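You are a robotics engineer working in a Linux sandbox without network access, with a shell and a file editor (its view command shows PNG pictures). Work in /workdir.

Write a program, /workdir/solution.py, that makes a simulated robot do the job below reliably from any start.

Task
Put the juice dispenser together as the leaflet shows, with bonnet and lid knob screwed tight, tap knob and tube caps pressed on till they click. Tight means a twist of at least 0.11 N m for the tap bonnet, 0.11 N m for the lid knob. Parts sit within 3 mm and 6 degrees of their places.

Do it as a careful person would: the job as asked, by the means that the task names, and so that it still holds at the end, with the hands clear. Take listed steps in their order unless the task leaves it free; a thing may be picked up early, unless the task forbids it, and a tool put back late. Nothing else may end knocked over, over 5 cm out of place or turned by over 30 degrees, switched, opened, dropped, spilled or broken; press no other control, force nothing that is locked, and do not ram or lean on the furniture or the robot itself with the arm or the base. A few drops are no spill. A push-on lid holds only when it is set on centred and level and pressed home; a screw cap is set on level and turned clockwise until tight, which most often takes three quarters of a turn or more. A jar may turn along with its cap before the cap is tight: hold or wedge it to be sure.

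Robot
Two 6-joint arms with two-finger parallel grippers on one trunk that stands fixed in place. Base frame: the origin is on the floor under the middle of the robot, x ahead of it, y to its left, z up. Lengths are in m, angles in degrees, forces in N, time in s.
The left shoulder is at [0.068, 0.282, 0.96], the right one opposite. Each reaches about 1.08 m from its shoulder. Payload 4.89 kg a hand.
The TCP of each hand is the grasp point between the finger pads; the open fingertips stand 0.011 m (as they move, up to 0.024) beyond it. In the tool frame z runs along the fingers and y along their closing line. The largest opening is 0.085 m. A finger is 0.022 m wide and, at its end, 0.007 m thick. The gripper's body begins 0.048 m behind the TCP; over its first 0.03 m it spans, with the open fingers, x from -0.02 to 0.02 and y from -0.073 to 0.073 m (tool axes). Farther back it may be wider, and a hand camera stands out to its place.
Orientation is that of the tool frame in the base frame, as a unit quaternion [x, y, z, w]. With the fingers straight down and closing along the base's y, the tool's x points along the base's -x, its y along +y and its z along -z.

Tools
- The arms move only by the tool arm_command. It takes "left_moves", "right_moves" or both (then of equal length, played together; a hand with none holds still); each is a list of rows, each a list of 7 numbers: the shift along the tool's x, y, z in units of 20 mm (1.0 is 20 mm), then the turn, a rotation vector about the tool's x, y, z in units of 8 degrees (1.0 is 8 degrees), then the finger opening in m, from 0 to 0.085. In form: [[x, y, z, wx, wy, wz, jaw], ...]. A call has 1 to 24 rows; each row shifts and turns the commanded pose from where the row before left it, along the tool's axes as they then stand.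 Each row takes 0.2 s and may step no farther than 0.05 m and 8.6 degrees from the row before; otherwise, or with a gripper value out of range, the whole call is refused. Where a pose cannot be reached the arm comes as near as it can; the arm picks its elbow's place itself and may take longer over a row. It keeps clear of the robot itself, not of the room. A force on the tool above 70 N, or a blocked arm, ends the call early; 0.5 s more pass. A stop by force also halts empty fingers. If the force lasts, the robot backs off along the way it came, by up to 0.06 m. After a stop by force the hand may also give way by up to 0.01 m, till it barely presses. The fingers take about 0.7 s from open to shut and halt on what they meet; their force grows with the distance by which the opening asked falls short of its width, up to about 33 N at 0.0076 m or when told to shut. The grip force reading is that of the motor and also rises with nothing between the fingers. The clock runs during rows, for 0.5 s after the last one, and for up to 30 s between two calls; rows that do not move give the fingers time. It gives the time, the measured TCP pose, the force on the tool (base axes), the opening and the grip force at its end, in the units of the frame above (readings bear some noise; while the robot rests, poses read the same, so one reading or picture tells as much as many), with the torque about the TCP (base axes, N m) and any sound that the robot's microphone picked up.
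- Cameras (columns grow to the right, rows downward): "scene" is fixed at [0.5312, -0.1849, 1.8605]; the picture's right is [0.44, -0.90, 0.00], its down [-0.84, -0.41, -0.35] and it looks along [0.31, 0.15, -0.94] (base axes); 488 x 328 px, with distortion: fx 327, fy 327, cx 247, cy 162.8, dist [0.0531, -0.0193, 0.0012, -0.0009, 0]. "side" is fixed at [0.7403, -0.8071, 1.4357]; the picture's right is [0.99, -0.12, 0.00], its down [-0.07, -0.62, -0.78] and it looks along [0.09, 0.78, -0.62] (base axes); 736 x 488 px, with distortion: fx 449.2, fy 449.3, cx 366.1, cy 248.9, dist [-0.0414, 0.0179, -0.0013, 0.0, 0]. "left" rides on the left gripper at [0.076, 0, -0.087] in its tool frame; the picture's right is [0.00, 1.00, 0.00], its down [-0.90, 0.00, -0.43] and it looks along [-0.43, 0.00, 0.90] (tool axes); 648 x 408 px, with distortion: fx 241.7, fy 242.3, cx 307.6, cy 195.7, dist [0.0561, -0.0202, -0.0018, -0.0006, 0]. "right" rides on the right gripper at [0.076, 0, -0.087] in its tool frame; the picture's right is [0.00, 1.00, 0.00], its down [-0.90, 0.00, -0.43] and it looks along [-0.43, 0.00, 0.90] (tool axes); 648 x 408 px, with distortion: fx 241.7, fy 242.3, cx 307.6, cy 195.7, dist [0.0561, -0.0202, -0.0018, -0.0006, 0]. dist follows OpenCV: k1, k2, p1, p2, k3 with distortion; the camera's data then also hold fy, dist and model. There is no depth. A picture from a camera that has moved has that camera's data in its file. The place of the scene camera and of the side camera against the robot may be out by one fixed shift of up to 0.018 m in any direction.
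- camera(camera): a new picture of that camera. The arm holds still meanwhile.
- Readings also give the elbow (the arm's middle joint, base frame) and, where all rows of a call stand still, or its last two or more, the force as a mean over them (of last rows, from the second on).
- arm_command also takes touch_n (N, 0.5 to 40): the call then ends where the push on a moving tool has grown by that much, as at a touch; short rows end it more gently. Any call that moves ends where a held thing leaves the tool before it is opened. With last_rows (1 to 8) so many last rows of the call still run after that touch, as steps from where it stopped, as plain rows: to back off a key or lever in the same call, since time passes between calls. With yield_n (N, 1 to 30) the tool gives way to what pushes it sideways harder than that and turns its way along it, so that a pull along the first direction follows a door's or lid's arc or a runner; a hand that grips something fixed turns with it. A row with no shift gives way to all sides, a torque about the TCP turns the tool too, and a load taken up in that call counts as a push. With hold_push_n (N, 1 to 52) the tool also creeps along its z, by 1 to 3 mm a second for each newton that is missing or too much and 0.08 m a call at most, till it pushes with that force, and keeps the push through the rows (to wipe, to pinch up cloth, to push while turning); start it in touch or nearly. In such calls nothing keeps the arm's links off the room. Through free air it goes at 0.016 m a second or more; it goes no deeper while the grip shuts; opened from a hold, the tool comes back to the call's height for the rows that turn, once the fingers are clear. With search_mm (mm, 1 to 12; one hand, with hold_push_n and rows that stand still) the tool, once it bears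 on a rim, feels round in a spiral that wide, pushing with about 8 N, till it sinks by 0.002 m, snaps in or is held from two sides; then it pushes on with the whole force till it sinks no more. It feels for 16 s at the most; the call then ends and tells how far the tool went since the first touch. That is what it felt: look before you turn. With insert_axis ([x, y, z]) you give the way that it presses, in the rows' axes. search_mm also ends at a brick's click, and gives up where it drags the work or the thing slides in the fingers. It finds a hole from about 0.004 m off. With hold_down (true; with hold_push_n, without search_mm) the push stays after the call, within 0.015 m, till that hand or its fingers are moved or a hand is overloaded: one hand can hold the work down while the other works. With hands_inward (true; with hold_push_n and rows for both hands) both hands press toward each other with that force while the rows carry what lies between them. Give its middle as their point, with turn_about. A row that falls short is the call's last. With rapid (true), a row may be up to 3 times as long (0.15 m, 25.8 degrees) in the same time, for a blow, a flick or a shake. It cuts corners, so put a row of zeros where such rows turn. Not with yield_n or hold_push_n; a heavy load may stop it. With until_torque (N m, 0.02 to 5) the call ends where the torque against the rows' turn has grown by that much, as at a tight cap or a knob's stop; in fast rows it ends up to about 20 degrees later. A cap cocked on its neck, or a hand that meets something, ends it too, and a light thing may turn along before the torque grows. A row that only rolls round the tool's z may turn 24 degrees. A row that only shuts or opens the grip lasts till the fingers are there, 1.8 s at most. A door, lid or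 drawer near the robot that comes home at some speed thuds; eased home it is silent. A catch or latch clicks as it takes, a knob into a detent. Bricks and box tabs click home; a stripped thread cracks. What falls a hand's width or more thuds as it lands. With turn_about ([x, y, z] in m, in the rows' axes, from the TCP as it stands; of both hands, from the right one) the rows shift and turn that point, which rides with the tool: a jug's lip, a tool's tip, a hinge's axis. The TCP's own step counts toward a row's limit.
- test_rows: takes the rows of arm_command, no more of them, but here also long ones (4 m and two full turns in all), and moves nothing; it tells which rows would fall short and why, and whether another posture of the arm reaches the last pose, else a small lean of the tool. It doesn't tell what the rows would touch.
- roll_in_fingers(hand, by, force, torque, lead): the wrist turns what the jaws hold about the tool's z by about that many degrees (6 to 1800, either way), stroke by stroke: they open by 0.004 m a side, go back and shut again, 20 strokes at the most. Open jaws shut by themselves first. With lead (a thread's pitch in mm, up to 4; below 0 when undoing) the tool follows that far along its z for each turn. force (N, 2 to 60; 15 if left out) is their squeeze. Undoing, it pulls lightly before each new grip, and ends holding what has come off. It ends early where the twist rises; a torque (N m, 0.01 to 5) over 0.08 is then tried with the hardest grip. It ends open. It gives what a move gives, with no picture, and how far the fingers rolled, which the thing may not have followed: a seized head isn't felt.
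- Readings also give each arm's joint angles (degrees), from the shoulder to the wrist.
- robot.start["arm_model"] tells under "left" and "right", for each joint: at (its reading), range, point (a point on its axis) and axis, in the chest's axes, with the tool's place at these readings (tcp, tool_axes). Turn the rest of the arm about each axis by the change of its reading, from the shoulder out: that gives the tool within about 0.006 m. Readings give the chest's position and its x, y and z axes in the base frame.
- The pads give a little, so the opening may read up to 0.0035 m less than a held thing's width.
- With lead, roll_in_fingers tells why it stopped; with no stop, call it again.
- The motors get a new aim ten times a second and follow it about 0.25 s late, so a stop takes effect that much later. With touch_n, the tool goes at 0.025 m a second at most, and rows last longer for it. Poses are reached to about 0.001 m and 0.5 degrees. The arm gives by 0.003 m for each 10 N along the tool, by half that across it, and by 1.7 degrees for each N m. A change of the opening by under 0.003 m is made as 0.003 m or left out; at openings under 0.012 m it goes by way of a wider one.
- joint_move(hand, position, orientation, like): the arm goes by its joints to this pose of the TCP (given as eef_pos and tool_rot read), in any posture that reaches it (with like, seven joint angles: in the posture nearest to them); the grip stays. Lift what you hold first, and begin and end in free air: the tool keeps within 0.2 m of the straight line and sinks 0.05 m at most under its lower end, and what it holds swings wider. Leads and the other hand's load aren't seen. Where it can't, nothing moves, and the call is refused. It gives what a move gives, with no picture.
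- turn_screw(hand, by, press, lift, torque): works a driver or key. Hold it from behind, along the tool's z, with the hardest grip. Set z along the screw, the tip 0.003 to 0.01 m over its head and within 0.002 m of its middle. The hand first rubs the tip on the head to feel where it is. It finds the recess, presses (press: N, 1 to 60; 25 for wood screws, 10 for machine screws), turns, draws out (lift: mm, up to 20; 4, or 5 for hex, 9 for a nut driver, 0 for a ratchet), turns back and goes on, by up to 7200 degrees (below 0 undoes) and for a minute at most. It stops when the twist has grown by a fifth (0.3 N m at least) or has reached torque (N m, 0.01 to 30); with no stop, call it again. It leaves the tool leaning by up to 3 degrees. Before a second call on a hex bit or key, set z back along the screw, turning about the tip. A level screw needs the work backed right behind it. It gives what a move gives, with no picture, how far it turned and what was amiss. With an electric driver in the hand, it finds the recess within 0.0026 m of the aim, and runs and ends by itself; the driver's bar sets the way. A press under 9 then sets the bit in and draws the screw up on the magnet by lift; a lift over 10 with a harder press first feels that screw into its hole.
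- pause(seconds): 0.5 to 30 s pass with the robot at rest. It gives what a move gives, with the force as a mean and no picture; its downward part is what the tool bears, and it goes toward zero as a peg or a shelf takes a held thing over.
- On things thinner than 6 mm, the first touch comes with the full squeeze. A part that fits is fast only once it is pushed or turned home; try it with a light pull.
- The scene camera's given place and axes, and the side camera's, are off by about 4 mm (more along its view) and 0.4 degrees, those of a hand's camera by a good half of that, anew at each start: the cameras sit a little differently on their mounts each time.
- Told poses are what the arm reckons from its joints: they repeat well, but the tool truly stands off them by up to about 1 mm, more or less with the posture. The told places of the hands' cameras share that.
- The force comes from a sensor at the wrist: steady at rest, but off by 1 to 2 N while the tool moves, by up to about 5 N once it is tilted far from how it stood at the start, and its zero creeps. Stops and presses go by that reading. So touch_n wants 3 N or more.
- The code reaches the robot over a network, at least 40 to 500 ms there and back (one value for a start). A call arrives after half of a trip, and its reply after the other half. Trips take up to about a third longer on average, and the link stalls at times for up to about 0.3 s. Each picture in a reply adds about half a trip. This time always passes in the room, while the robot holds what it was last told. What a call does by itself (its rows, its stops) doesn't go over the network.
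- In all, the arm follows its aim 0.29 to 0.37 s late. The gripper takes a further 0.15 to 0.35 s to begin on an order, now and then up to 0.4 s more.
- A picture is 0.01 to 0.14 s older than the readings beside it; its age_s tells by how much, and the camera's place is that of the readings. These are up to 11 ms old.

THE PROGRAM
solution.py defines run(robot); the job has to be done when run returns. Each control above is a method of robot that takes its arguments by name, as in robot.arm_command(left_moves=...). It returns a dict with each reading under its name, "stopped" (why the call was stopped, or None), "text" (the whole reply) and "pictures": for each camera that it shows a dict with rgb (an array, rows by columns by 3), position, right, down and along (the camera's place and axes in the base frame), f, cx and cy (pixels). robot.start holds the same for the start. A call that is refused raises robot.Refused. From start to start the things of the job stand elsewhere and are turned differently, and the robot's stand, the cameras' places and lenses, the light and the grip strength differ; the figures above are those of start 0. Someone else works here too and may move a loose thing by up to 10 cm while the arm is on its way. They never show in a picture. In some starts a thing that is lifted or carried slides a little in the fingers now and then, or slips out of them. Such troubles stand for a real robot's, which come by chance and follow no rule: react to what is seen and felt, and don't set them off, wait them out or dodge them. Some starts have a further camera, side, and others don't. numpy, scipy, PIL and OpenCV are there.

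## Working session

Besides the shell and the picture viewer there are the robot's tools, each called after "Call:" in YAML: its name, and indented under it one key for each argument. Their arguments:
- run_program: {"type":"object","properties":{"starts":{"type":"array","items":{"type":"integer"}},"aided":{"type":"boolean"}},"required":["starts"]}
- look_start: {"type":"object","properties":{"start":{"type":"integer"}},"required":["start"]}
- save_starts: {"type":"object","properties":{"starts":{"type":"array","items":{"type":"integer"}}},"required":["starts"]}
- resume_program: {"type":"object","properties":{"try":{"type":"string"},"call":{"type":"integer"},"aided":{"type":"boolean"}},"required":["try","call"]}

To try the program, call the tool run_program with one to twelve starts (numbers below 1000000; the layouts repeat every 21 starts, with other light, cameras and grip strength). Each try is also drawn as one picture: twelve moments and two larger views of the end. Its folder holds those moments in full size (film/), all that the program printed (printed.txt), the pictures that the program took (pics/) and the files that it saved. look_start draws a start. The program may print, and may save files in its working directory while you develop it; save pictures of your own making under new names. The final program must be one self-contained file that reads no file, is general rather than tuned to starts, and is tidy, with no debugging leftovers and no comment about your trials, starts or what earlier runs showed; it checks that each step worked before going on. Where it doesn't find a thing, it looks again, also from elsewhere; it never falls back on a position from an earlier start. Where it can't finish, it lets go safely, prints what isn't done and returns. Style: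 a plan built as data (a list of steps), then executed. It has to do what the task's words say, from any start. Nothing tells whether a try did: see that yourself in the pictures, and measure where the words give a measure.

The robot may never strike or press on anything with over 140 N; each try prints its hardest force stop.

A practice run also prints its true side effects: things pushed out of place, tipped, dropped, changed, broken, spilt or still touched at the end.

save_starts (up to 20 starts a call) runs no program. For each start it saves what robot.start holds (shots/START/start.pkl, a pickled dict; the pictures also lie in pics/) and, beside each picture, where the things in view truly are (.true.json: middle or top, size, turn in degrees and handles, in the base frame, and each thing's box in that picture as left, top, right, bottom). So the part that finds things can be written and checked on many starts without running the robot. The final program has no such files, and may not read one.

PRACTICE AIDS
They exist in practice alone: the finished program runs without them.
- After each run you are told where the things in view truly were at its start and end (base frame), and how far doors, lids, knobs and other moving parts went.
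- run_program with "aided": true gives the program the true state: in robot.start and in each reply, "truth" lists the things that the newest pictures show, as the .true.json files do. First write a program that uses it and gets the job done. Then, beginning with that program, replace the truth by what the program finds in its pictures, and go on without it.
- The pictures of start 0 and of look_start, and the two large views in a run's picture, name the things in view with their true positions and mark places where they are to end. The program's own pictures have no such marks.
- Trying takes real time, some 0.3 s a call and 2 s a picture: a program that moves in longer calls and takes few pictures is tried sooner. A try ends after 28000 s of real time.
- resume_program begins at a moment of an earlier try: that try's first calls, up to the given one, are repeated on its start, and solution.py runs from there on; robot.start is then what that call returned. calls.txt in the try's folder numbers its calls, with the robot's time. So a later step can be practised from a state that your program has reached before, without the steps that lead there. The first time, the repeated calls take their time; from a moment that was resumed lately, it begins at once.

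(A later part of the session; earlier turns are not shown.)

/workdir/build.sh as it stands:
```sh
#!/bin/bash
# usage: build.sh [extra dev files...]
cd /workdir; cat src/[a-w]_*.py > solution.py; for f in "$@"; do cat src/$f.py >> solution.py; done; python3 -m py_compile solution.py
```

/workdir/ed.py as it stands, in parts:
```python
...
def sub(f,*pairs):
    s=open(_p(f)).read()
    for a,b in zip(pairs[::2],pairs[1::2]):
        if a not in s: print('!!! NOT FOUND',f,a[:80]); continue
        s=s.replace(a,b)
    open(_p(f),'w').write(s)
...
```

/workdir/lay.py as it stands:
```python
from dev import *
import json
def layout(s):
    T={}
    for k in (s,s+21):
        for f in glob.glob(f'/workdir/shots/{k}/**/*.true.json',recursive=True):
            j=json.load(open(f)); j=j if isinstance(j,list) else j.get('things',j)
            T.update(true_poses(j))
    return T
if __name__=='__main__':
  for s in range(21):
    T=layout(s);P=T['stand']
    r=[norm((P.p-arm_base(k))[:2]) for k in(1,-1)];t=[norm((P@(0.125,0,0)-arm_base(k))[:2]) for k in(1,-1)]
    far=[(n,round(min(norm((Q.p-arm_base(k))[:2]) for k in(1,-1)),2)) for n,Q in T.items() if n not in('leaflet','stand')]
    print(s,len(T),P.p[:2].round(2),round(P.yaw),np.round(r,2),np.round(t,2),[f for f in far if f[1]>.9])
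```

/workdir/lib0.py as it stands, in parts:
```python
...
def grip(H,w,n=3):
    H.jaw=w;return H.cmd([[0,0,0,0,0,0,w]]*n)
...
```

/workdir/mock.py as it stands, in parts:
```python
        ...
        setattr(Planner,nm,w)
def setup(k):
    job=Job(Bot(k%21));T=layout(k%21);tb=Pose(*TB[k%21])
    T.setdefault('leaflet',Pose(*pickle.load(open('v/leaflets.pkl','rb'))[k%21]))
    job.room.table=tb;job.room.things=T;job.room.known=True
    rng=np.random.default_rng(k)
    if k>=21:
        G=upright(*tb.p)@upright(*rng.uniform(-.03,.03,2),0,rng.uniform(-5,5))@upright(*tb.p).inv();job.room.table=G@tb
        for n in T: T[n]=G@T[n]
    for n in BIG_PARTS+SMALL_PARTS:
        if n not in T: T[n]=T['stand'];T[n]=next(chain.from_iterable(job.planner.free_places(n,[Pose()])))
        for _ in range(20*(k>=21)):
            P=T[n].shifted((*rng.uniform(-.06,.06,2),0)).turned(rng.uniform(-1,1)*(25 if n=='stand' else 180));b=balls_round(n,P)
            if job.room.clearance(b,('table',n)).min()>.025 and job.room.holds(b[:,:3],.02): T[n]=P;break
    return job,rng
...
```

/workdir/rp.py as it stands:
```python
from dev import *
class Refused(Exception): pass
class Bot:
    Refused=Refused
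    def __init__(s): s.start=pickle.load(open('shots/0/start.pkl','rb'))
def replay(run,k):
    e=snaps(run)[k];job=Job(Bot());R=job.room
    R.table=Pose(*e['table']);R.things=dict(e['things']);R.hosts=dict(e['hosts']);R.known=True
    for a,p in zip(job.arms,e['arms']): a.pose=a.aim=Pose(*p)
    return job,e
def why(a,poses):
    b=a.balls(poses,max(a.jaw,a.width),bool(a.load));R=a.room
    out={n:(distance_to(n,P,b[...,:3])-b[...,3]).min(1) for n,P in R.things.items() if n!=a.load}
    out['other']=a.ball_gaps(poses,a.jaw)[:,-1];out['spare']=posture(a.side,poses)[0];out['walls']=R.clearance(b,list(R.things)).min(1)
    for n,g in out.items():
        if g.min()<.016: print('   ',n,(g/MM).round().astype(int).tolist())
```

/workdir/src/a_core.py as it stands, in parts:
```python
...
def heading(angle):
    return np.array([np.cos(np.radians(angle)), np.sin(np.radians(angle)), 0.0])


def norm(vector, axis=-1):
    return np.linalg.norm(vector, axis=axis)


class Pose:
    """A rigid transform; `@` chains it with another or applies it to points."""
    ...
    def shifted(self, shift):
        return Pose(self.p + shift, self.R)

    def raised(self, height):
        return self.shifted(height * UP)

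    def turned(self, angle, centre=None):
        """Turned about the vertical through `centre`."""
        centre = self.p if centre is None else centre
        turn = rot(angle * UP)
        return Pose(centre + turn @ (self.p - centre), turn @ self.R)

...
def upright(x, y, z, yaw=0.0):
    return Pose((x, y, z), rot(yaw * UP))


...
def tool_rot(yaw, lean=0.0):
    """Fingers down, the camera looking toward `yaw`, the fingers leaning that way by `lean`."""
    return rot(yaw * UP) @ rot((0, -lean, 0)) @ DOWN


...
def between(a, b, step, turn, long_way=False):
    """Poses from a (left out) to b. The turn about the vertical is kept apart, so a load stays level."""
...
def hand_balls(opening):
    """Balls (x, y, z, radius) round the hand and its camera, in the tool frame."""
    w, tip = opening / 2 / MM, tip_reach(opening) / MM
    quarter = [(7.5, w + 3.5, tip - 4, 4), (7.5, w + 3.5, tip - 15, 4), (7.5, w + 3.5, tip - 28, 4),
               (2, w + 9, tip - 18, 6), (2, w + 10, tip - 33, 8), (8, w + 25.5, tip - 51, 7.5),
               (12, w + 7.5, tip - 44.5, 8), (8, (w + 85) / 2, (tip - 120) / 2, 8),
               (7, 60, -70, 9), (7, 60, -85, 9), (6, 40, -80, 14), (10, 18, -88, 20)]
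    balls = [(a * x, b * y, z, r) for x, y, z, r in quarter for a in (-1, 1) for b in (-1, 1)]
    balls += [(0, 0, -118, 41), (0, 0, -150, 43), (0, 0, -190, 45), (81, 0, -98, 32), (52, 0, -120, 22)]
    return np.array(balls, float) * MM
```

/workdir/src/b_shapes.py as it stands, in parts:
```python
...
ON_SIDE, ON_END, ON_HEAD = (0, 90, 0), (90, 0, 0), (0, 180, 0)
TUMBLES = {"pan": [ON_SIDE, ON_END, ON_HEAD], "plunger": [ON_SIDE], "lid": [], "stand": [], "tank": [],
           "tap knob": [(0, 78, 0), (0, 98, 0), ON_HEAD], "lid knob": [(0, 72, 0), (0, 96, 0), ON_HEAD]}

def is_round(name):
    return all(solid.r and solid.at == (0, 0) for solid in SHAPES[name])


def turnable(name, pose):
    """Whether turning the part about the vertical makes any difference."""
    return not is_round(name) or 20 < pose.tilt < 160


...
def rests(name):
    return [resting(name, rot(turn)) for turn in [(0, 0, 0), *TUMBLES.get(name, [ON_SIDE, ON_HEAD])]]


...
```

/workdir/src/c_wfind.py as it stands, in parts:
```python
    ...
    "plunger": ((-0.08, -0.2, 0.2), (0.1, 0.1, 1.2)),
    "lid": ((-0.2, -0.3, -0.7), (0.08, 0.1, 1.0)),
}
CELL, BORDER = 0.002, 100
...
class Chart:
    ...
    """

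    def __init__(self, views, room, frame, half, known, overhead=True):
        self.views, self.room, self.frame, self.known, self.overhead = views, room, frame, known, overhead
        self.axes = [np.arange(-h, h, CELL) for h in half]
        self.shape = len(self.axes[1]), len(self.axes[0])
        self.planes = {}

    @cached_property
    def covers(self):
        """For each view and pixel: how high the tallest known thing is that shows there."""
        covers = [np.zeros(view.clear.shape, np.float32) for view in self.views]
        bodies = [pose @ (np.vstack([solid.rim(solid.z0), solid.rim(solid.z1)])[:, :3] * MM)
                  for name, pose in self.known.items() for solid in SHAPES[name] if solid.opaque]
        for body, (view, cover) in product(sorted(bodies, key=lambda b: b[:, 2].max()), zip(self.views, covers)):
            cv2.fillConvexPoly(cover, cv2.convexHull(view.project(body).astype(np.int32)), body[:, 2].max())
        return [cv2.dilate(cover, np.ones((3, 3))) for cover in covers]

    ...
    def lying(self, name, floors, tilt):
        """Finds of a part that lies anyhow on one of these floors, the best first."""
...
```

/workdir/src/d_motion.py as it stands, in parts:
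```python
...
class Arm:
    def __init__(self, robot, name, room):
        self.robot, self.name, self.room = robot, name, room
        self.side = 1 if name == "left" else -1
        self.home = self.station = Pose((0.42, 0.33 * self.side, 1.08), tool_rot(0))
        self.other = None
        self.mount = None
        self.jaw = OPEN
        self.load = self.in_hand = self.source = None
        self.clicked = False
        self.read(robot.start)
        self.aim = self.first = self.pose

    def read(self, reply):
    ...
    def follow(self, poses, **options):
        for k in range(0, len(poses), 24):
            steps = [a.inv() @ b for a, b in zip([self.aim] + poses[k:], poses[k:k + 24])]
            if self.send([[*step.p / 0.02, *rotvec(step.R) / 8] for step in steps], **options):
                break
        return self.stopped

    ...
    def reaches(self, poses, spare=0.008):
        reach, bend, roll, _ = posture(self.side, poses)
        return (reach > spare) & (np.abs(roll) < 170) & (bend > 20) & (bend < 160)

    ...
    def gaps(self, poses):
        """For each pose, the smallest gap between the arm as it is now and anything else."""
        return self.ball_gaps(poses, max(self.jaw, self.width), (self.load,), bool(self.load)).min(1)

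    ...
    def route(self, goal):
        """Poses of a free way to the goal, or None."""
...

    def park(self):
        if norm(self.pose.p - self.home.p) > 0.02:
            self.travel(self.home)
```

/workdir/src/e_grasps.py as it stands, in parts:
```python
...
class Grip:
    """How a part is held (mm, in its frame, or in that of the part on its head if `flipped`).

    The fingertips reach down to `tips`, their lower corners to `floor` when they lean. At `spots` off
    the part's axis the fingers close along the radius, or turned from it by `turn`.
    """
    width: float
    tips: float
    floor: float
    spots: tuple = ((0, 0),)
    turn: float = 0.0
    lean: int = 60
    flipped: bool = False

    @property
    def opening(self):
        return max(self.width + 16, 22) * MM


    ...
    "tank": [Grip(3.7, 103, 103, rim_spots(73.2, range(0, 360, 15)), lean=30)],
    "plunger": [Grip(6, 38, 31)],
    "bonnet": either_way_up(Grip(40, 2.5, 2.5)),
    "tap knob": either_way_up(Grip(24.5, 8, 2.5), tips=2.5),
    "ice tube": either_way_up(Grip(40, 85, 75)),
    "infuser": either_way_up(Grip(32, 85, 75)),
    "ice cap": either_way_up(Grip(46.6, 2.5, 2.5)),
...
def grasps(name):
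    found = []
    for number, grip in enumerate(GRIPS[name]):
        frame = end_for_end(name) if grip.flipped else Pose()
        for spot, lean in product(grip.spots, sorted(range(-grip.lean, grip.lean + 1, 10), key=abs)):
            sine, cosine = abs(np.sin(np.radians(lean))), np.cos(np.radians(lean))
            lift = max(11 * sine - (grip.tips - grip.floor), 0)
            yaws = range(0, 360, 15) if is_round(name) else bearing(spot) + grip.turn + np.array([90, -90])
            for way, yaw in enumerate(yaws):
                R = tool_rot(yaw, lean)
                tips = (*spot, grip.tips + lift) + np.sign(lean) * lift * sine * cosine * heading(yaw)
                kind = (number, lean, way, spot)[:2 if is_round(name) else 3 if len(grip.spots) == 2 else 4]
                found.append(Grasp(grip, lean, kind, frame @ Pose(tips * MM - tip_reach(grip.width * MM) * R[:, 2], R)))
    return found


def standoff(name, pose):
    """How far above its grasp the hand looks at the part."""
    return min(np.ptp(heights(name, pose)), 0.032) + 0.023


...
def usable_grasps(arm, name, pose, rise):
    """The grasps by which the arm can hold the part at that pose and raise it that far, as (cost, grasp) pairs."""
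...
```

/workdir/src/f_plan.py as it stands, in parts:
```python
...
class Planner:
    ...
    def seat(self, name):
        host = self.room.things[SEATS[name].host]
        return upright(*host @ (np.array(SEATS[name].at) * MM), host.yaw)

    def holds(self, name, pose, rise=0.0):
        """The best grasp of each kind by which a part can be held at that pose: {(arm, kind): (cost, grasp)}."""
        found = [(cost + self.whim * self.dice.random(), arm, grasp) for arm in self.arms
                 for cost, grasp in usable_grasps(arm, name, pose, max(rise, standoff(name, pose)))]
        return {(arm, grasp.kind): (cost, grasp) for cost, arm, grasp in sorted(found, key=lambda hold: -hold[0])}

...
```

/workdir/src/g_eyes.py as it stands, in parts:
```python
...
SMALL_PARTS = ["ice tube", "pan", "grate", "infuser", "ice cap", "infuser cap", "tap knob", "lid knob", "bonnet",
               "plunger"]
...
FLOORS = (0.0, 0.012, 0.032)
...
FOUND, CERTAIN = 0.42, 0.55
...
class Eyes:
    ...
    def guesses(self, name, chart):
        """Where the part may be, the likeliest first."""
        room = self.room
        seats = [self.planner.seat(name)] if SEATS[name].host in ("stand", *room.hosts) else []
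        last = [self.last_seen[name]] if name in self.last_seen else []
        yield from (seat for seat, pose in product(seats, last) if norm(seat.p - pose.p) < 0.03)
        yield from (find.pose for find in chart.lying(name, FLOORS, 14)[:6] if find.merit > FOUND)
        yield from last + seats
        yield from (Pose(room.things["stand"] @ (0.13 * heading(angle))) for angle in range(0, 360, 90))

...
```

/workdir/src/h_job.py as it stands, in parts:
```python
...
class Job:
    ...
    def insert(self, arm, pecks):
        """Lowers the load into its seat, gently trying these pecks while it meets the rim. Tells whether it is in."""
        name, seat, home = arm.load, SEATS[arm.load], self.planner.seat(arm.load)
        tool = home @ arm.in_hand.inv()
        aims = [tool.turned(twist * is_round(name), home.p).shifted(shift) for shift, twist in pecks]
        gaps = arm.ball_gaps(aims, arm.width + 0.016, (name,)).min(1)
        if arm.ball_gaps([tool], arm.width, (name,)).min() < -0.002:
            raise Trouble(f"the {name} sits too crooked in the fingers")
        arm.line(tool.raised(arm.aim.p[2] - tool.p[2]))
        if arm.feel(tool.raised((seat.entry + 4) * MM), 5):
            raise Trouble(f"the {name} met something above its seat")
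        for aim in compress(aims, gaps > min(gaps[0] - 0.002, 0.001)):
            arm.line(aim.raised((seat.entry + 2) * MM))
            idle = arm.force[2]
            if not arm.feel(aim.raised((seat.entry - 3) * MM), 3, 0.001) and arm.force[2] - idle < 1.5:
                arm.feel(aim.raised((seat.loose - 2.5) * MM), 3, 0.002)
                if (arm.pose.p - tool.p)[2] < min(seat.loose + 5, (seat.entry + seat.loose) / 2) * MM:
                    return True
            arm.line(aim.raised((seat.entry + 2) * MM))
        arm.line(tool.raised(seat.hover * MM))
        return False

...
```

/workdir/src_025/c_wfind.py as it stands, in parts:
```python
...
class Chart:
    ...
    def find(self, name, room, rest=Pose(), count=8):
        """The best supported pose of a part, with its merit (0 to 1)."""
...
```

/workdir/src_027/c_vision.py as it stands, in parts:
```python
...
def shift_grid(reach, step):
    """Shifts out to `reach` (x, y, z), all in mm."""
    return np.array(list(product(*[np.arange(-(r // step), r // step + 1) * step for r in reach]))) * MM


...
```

View /workdir/v/a.png

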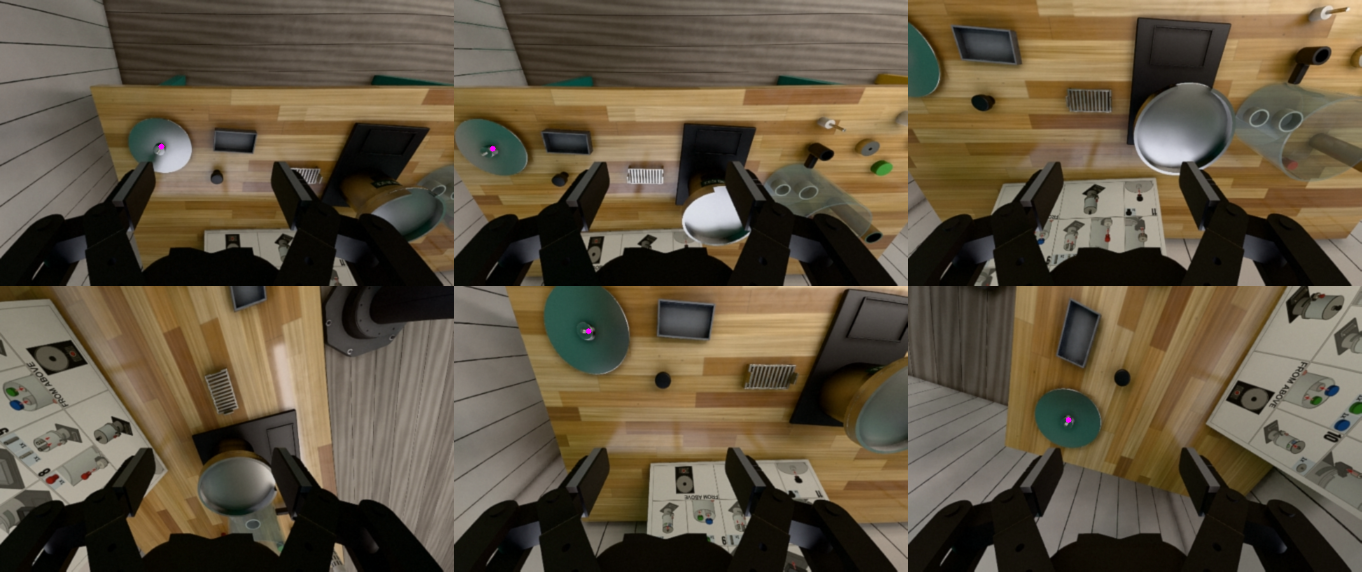

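```bash
cd /workdir && cp -r src src_029 && cat ed.py && python3 - <<'E'
from ed import *
sub('a_core','(7, 60, -70, 9), (7, 60, -85, 9), (6, 40, -80, 14), (10, 18, -88, 20)]','(7, 60, -70, 9), (7, 60, -85, 9), (6, 40, -80, 14), (10, 18, -88, 20), (29, 10, -86, 10), (20, 26, -86, 10)]')
sub('h_job','tool.turned(twist * is_round(name), home.p)','tool.turned(twist if is_round(name) else twist / 16, home.p)')
sub('e_grasps','''    The fingertips reach down to `tips`, their lower corners to `floor` when they lean. At `spots` off
    the part's axis the fingers close along the radius, or turned from it by `turn`.
''','''    The fingertips reach down to `tips`. When they lean, their lower corners reach to `floor`, and they go up to
    `past` beyond the part's axis. At `spots` off that axis the fingers close along the radius, or turned from it by `turn`.
''','''    lean: int = 60
''','''    lean: int = 60
    past: float = 0.0
''','"plunger": [Grip(6, 38, 31)]','"plunger": [Grip(6, 38, 31, lean=90, past=2), Grip(20, 42, 30, lean=90, past=3, flipped=True)]',
'Grip(40, 85, 75)','Grip(40, 85, 74, lean=90, past=8)','Grip(32, 85, 75)','Grip(32, 85, 74, lean=90, past=8)',
'np.sign(lean) * lift * sine * cosine * heading(yaw)','np.sign(lean) * (lift * cosine + grip.past) * sine * heading(yaw)')
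sub('d_motion','Pose((0.42, 0.33 * self.side, 1.08), tool_rot(0))','Pose((0.35, 0.39 * self.side, 1.11), tool_rot(0))',
'''    def park(self):
        if norm(self.pose.p - self.home.p) > 0.02:
''','''    def back_off(self):
        """Feels its way a little toward where there is more room."""
        ways = [between(self.aim, self.aim.shifted(shift).raised(0.03), 0.01, 8) for shift in shift_grid((50, 50, 0), 50)]
        self.follow(max(ways, key=lambda way: self.reaches(way, 0).mean() + self.gaps(way).mean()), touch_n=6)

    def park(self):
        if norm(self.pose.p - self.home.p) > 0.02:
            if not self.route(self.home):
                self.back_off()
''')
sub('c_wfind','''    "lid": ((-0.2, -0.3, -0.7), (0.08, 0.1, 1.0)),
''','','''    @cached_property
    def covers(self):''','''    def colour_blind(self):
        """The same chart for a polished part, which may mirror any colour."""
        chart = copy(self)
        chart.overhead = False
        return chart

    @cached_property
    def covers(self):''')
sub('g_eyes','''        yield from (seat for seat, pose in product(seats, last) if norm(seat.p - pose.p) < 0.03)
        yield from (find.pose for find in chart.lying(name, FLOORS, 14)[:6] if find.merit > FOUND)
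        yield from last + seats
''','''        yield from (seat for seat, pose in product(seats, last) if norm((seat.p - pose.p)[:2]) < 0.03)
        for chart in (chart, chart.colour_blind()):
            yield from (find.pose for find in chart.lying(name, FLOORS, 14)[:6] if find.merit > FOUND)
        yield from last + seats
''')
E
cat t11.py; (OMP_NUM_THREADS=1 BRIEF=1 python3 mock.py "range(21)" | cut -c1-220)
```

```text
def _p(f): return '/workdir/src/'+f+('' if f.endswith('.py') else '.py')
def sub(f,*pairs):
    s=open(_p(f)).read()
    for a,b in zip(pairs[::2],pairs[1::2]):
        if a not in s: print('!!! NOT FOUND',f,a[:80]); continue
        s=s.replace(a,b)
    open(_p(f),'w').write(s)
def cut(f,a,b,new):
    s=open(_p(f)).read()
    if a not in s or b and b not in s[s.index(a)+1:]:
        print('!!! CUT NOT FOUND',f,a[:60],b and b[:60]); open('/tmp/lost.txt','a').write(new); return
    i=s.index(a);j=s.index(b,i+1) if b else len(s);open(_p(f),'w').write(s[:i]+new+s[j:])
# first survey on old pictures
from dev import *
import multiprocessing as mp
def one(run):
    L=snaps(run)[1:];S=[]
    for e in L[1:]:
        if 'sweep' not in e['by']: break
        S.append(e)
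    S=S[:12];RAW={TRUE_NAMES.get(t['name']):t for t in S[-1]['truth']};T=true_poses(RAW.values());e=L[len(S)+1]
    room=Room(Pose(*e['table']));room.things['leaflet']=e['things']['leaflet'];t0=time.time()
    C=Chart([view(e,e['m']) for e in S],room,room.table,TABLE_HALF+.03,{});o=[]
    for n in BIG_PARTS+SMALL_PARTS:
        f=C.standing(n);room.move(n,f.pose);d=norm(f.pose.p-T[n].p)/MM
        o.append('%.2f'%f.merit+(' %s!%.0f'%(n,d) if d>3 else ''))
    return '%s %.0fs '%(run,time.time()-t0)+' '.join(o)
if __name__=='__main__':
  cv2.setNumThreads(1)
  with mp.Pool(2) as p:
    for o in p.imap(one,[os.path.basename(d) for d in sorted(glob.glob('runs/'+sys.argv[1]))]): print(o,flush=True)
0 54s/776 site[-0.08  0.17]['tank', 'bonnet', 'tap knob'] *tank:L0/0 *bnet:R0/0 *tnob:R0/0 *llid:R10/0 *lnob:R7/0
1 14s/644 *icap:L15/10 *icap:L12/0
2 22s/699 site[-0.06 -0.05]['pan'] *ppan:R0/0 *llid:R6/0 *lnob:R6/0
3 24s/660 site[-0.04 -0.02][] *llid:R11/0 *lnob:R6/0
4 34s/795 site[-0.2   0.12]['pan', 'tank', 'bonnet'] *ppan:R0/0 *tank:L0/0 *bnet:R0/0 *ppan:R12/0 *bnet:R12/0
5 23s/693 site[-0.03 -0.02]['plunger'] *pger:L0/0 *llid:R7/0 *lnob:R6/0
6 34s/785 site[-0.04 -0.03]['pan', 'lid'] *ppan:R0/0 *llid:R0/0 *pger:L18/40 *iube:R25/40 *iser:L13/0 *icap:L12/0
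7 28s/727 site[-0.07  0.  ]['tap knob'] *tnob:R0/0 *iube:L15/0 *iser:L18/20 *icap:L12/0
8 20s/675 site[-0.09 -0.09]['pan', 'plunger'] *ppan:L0/0 *pger:L0/0 *lnob:R9/10
9 31s/873 site[-0.07 -0.05]['pan', 'grate', 'lid'] *ppan:R0/0 *gate:R0/0 *llid:R0/0 *tnob:L20/40 *iube:L19/20 *iser:L13/0 *icap:L16/0 *icap:L13/0
10 24s/685 site[-0.08 -0.04]['pan'] *ppan:R1/0 *iube:L14/0 *iser:L18/20
11 29s/662 site[-0.05  0.01]['tap knob'] *tnob:R0/0 *pger:L16/30
12 19s/622 site[-0.1  -0.01]['ice cap'] *icap:R0/0
13 27s/740 site[-0.08  0.07]['infuser', 'tap knob'] *iser:L0/0 *tnob:R0/0 *pger:R8/0 *tnob:R9/0
14 30s/757 site[-0.1  0.1]['tank', 'bonnet', 'tap knob'] *tank:L0/0 *bnet:R0/0 *tnob:L0/0 *bnet:R11/0
15 44s/750 site[-0.05  0.12]['infuser cap'] *icap:R0/0 *iube:L26/50 *llid:R7/0 *lnob:R6/0
16 22s/658 site[-0.1   0.04][] *tank:L16/20 *iube:L13/0
17 20s/713 *pger:L18/40 *iser:L16/10 *icap:L16/0 *icap:L12/0
18 32s/748 site[-0.06 -0.04]['pan'] *ppan:R1/0 *iube:L24/40 *iser:L13/0 *icap:L12/0
19 29s/708 site[-0.06  0.  ]['lid knob'] *lnob:R0/0 *iser:L13/0 *icap:L12/0
20 22s/778 site[-0.09 -0.01]['plunger', 'bonnet'] *pger:L0/0 *bnet:R0/0 *tank:L8/0 *iube:L14/0 *iser:L13/0 *icap:L12/0
```

```bash
cd /workdir && (OMP_NUM_THREADS=1 timeout 560 python3 t11.py "029_*"| cut -c1-220)
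```

```text
029_start109 13s 0.74 0.68 0.75 0.71 0.78 0.67 0.69 0.90 0.78 0.80 0.85 0.82 0.72
029_start110 12s 0.65 0.70 0.76 0.70 0.74 0.75 0.71 0.83 0.85 0.65 0.85 0.79 0.73
029_start111 12s 0.73 0.78 0.76 0.87 0.76 0.74 0.81 0.86 0.77 0.81 0.81 0.86 0.75
029_start112 12s 0.70 0.76 0.76 0.82 0.76 0.61 0.76 0.84 0.82 0.81 0.83 0.77 0.73
029_start113 11s 0.70 0.72 0.75 0.38 0.73 0.74 0.73 0.90 0.82 0.78 0.86 0.80 0.76
029_start114 12s 0.73 0.72 0.81 0.71 0.80 0.75 0.75 0.90 0.82 0.68 0.88 0.86 0.75
029_start115 12s 0.59 0.71 0.65 0.71 0.57 0.59 0.66 0.84 0.83 0.76 0.72 0.82 0.76
029_start116 11s 0.73 0.77 0.85 0.88 0.84 0.79 0.78 0.91 0.86 0.83 0.86 0.81 0.78
```

```bash
cd /workdir && (TUMBLE=0.5 OMP_NUM_THREADS=1 BRIEF=1 python3 mock.py "range(21)" > v/tumble.txt); grep -o "^[0-9]* [0-9]*s/[0-9]*\|FAIL.*gap [-0-9]*)\|Trace.*\|.*Error.*" v/tumble.txt | tr '\n' ' ' | fold -w 220
```

```text
Still running in the background as job /tmp/bash_jobs.1000/23e2cd8414b0 (pid 5715).
```

```bash
cat /tmp/bash_jobs.1000/23e2cd8414b0/stdout; cd /workdir; grep -o "\*[a-z]*:[LR][0-9]*/[-0-9]*\[[0-9>]*\]" v/tumble.txt | sed 's/:.*\[/ [/' | sort | uniq -c | tr '\n' ' ' | tr -s ' '; grep -o " v[0-9]" v/tumble.txt | sort | uniq -c; grep -c SHORT v/tumble.txt
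```

```text
0 98s/1561 FAIL place the grate: there is no free place for the grate (reach [1.19, 0.88] tilt 180 gap 20) 1 43s/1401 2 60s/1598 3 56s/961 FAIL place the pan: no hand can get at the pan (reach [1.04, 0.86] tilt 90 gap 2)
 FAIL place the grate: there is no free place for the grate (reach [0.8, 0.79] tilt 180 gap 1) 4 79s/1875 5 59s/1636 6 67s/1259 FAIL place the grate: there is no free place for the grate (reach [0.93, 0.66] tilt 180 gap 
17) 7 48s/1024 8 47s/1252 FAIL place the lid knob: no hand can get at the lid knob (reach [0.89, 0.91] tilt 72 gap 64) 9 56s/1376 10 58s/1076 FAIL place the grate: there is no free place for the grate (reach [1.11, 0.68]
 tilt 180 gap 37) 11 74s/1530 FAIL place the plunger: no hand can get at the plunger (reach [0.93, 1.0] tilt 90 gap 19) FAIL place the tap knob: no hand can get at the tap knob (reach [0.66, 0.86] tilt 78 gap 10) 12 57s/
904 FAIL place the grate: there is no free place for the grate (reach [0.97, 0.75] tilt 180 gap 15) 13 44s/1139 14 87s/1556 FAIL place the grate: there is no free place for the grate (reach [0.83, 0.8] tilt 180 gap 27) 1
5 69s/1332 16 59s/1672 17 56s/1210 FAIL place the grate: there is no free place for the grate (reach [1.01, 0.63] tilt 180 gap 50) 18 57s/1259 FAIL place the ice tube: no hand can get at the ice tube (reach [0.98, 0.92] 
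tilt 90 gap 24) 19 101s/1653 FAIL place the grate: there is no free place for the grate (reach [0.98, 0.69] tilt 180 gap 35) FAIL place the plunger: the left arm finds no free way (reach [0.9, 0.61] tilt 0 gap 83) 20 90s
/1883 FAIL place the grate: there is no free place for the grate (reach [1.1, 0.62] tilt 180 gap 74)  8 *bnet [180>90] 12 *bnet [90>0] 1 *bnet [90>90] 5 *gate [90>0] 9 *icap [180>90] 22 *icap [90>0] 3 *icap [90>90] 6 *iser [180>90] 10 *iser [90>0] 2 *iser [90>90] 7 *iube [180>90] 10 *iube [90>0] 2 *iube [90>90] 5 *lnob [180>96] 2 *lnob [72>0] 9 *lnob [96>0] 1 *lnob [96>96] 11 *pger [90>0] 4 *pger [90>90] 1 *ppan [180>90] 7 *ppan [90>0] 2 *ppan [90>90] 1 *tnob [180>78] 2 *tnob [180>98] 3 *tnob [78>0] 1 *tnob [78>78] 4 *tnob [98>0] 1 *tnob [98>98]     150  v4
0
```

```bash
cd /workdir && python3 - <<'E'
from ed import *
sub('e_grasps','    lean: int = 60\n    past: float = 0.0','    lean: int = 90\n    past: float = 3.5','(lift * cosine + grip.past)','max(lift * cosine, grip.past)',
'Grip(6, 38, 31, lean=90, past=2), Grip(20, 42, 30, lean=90, past=3, flipped=True)','Grip(6, 38, 31, past=2.5), Grip(20, 42, 30, past=3, flipped=True)','lean=90, past=8','past=8',
"and they go up to\n    `past` beyond","and they go some way\n    `past` ","`past`  the","`past` the")
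E
sed -n 1,20p src/e_grasps.py
cat > t23.py <<'E'
from mock import *
job,rng=setup(12);R=job.room;n='grate'
for k,rest in enumerate(rests(n)):
    ks=set()
    for yaw in range(0,360,45):
        P=upright(.62,-.3,.74,yaw)@rest;R.things={m:R.things[m] for m in('stand','tank','leaflet',n)}
        ks|={key[1] for key in job.planner.holds(n,P)}
    print(k,rest.tilt,sorted(ks))
E
OMP_NUM_THREADS=1 python3 t23.py | cut -c1-700; grep -A3 "^19 " v/tumble.txt | cut -c1-400
```

```text
# ---------------------------------------------------------------- grasps

@dataclass(frozen=True)
class Grip:
    """How a part is held (mm, in its frame, or in that of the part on its head if `flipped`).

    The fingertips reach down to `tips`. When they lean, their lower corners reach to `floor`, and they go some way
    `past` the part's axis. At `spots` off that axis the fingers close along the radius, or turned from it by `turn`.
    """
    width: float
    tips: float
    floor: float
    spots: tuple = ((0, 0),)
    turn: float = 0.0
    lean: int = 90
    past: float = 3.5
    flipped: bool = False

    @property
    def opening(self):
0 0.0 [(0, -60, 0), (0, -60, 1), (0, -50, 0), (0, -50, 1), (0, -40, 0), (0, -40, 1), (0, -30, 0), (0, -30, 1), (0, -20, 0), (0, -20, 1), (0, -10, 0), (0, -10, 1), (0, 0, 0), (0, 0, 1), (0, 10, 0), (0, 10, 1), (0, 20, 0), (0, 20, 1), (0, 30, 0), (0, 30, 1), (0, 40, 0), (0, 40, 1), (0, 50, 0), (0, 50, 1), (1, -60, 0), (1, -60, 1), (1, -50, 0), (1, -50, 1), (1, -40, 0), (1, -40, 1), (1, -30, 0), (1, -30, 1), (1, -20, 0), (1, -20, 1), (1, -10, 0), (1, -10, 1), (1, 0, 0), (1, 0, 1), (1, 10, 0), (1, 10, 1), (1, 20, 0), (1, 20, 1), (1, 30, 0), (1, 30, 1), (1, 40, 0), (1, 40, 1)]
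1 89.99999999999999 [(0, -90, 0), (0, -90, 1), (0, -80, 0), (0, -80, 1), (0, -70, 0), (0, -70, 1), (0, -60, 0), (0, -60, 1), (0, -50, 0), (0, -50, 1), (0, -40, 0), (0, -40, 1), (0, 30, 0), (0, 30, 1), (0, 40, 0), (0, 40, 1), (0, 50, 0), (0, 50, 1), (0, 60, 0), (0, 60, 1), (0, 70, 0), (0, 70, 1), (0, 80, 0), (0, 80, 1), (0, 90, 0), (0, 90, 1)]
2 180.0 [(2, -60, 0), (2, -60, 1), (2, -50, 0), (2, -50, 1), (2, -40, 0), (2, -40, 1), (2, -30, 0), (2, -30, 1), (2, -20, 0), (2, -20, 1), (2, -10, 0), (2, -10, 1), (2, 0, 0), (2, 0, 1), (2, 10, 0), (2, 10, 1), (2, 20, 0), (2, 20, 1), (2, 30, 0), (2, 30, 1), (2, 40, 0), (2, 40, 1)]
19 101s/1653 site[-0.06  0.  ]['lid knob'] *lnob:R0/0 *ppan:R18/-30[90>0] v4 
   FAIL place the grate: there is no free place for the grate (reach [0.98, 0.69] tilt 180 gap 35) *pger:L16/-60[90>0] 
   FAIL place the plunger: the left arm finds no free way (reach [0.9, 0.61] tilt 0 gap 83) *bnet:L29/-50[180>90] v4 *bnet:R11/30[90>0] v4 *lnob:L3/10 *tnob:L34/-60[98>98] v4 *tnob:L13/40[98>0] v4 *iube:L29/60[180>90] v4 *iube:L11/-60[90>0] v4 *iser:L13/0 *icap:L18/-60[90>0] v4 *icap:L29/30[180>90] v4 *icap:L12/-60[90>0] v4 *icap:L13/0
20 90s/1883 site[-0.09 -0.01]['plunger', 'bonnet'] *pger:L0/0 *bnet:R0/0 *ppan:R37/-60[90>90] v4 *ppan:R17/40[90>0] v4 
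```

```bash
cd /workdir && python3 - <<'E'
from ed import *
sub('b_shapes','''TUMBLES = {"pan": [ON_SIDE, ON_END, ON_HEAD], "plunger": [ON_SIDE], "lid": [], "stand": [], "tank": [],
           "tap knob": [(0, 78, 0), (0, 98, 0), ON_HEAD], "lid knob": [(0, 72, 0), (0, 96, 0), ON_HEAD]}''','''TUMBLES = {"pan": [ON_SIDE, ON_END, ON_HEAD], "grate": [ON_SIDE, ON_END, ON_HEAD], "plunger": [ON_SIDE],
           "tap knob": [(0, 78, 0), (0, 98, 0), ON_HEAD], "lid knob": [(0, 72, 0), (0, 96, 0), ON_HEAD],
           "lid": [], "stand": [], "tank": []}''')
s=open('mock.py').read()
s=s.replace("def setup(k):","""tr0=Arm.travel
def travel(s,goal):
    try: tr0(s,goal)
    except Trouble:
        pickle.dump(dict(things={n:(p.p,p.R) for n,p in s.room.things.items()},table=(s.room.table.p,s.room.table.R),arm=s.name,arms=[(a.aim.p,a.aim.R) for a in (s,s.other)],goal=(goal.p,goal.R),jaw=s.jaw,width=s.width,load=s.load,in_hand=s.load and (s.in_hand.p,s.in_hand.R)),open('v/noway%d.pkl'%(time.time()%10000),'wb'));raise
Arm.travel=travel
def setup(k):""")
open('mock.py','w').write(s)
E
(TUMBLE=0.5 OMP_NUM_THREADS=1 BRIEF=1 timeout 570 python3 mock.py "[19,11,8,18,3,12,20,14]" > v/tumble.txt); grep -o "^[0-9]* [0-9]*s/[0-9]*\|FAIL.*gap [-0-9]*)\|Trace.*\|.*Error.*" v/tumble.txt | tr '\n' ' ' | fold -w 220; ls v/noway*
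```

```text
19 67s/1486 11 103s/1781 FAIL place the plunger: no hand can get at the plunger (reach [0.93, 1.0] tilt 90 gap 19) 8 76s/1598 18 65s/1259 FAIL place the ice tube: no hand can get at the ice tube (reach [0.98, 0.92] tilt 
90 gap 24) 3 63s/1309 12 44s/1068 20 90s/1995 14 86s/1705 ls: cannot access 'v/noway*': No such file or directory
```

```bash
cd /workdir && cat > t23.py <<'E'
from mock import *
job,rng=setup(12);R=job.room
for n in SMALL_PARTS:
  for rest in rests(n):
    out=[]
    for yaw in range(0,181,30):
        R.things={}
        for r in np.arange(1.12,.8,-.02):
            P=upright(.06+r,-.42,.74,yaw)@rest
            if any(True for _ in usable_grasps(job.arms[1],n,P,standoff(n,P))): break
        out.append(round(float(r),2))
        if not turnable(n,rest): break
    print(n,round(rest.tilt),out)
E
OMP_NUM_THREADS=1 python3 t23.py | cut -c1-700
```

```text
ice tube 0 [1.08]
ice tube 90 [1.1, 1.08, 1.04, 0.96, 1.02, 1.08, 1.1]
ice tube 180 [1.08]
pan 0 [1.06, 1.08, 1.06, 1.08, 1.08, 1.06, 1.06]
pan 90 [0.9, 0.92, 0.94, 0.94, 1.02, 1.08, 1.08]
pan 90 [0.9, 0.98, 1.04, 1.08, 1.06, 1.0, 0.9]
pan 180 [0.9, 0.98, 1.06, 1.08, 1.08, 1.0, 0.9]
grate 0 [1.06, 1.08, 1.06, 1.08, 1.06, 1.06, 1.06]
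grate 90 [0.88, 0.9, 0.94, 0.94, 1.02, 1.08, 1.08]
grate 90 [0.9, 0.98, 1.04, 1.08, 1.06, 1.0, 0.9]
grate 180 [0.9, 0.98, 1.06, 1.08, 1.06, 1.0, 0.9]
infuser 0 [1.08]
infuser 90 [1.08, 1.08, 1.0, 0.96, 1.0, 1.06, 1.08]
infuser 180 [1.08]
ice cap 0 [1.06]
ice cap 90 [1.08, 1.06, 1.02, 0.96, 1.02, 1.06, 1.08]
ice cap 180 [1.06]
infuser cap 0 [1.06]
infuser cap 90 [1.08, 1.06, 1.02, 0.96, 1.02, 1.06, 1.08]
infuser cap 180 [1.06]
tap knob 0 [1.06]
tap knob 78 [1.06, 1.04, 0.98, 0.98, 1.0, 1.04, 1.04]
tap knob 98 [1.06, 1.04, 1.0, 0.96, 1.02, 1.06, 1.04]
tap knob 180 [1.06]
lid knob 0 [1.06]
lid knob 72 [1.04, 1.06, 1.02, 0.96, 1.0, 1.04, 1.06]
lid knob 96 [1.06, 1.06, 1.02, 0.96, 1.02, 1.06, 1.06]
lid knob 180 [1.06]
bonnet 0 [1.06]
bonnet 90 [1.08, 1.06, 1.02, 0.96, 1.02, 1.06, 1.08]
bonnet 180 [1.06]
plunger 0 [1.08]
plunger 90 [1.06, 1.04, 1.0, 0.98, 1.02, 1.04, 1.06]
```

```bash
cd /workdir
./build.sh x_dev z_log y_drop
```

```text
(no output)
```

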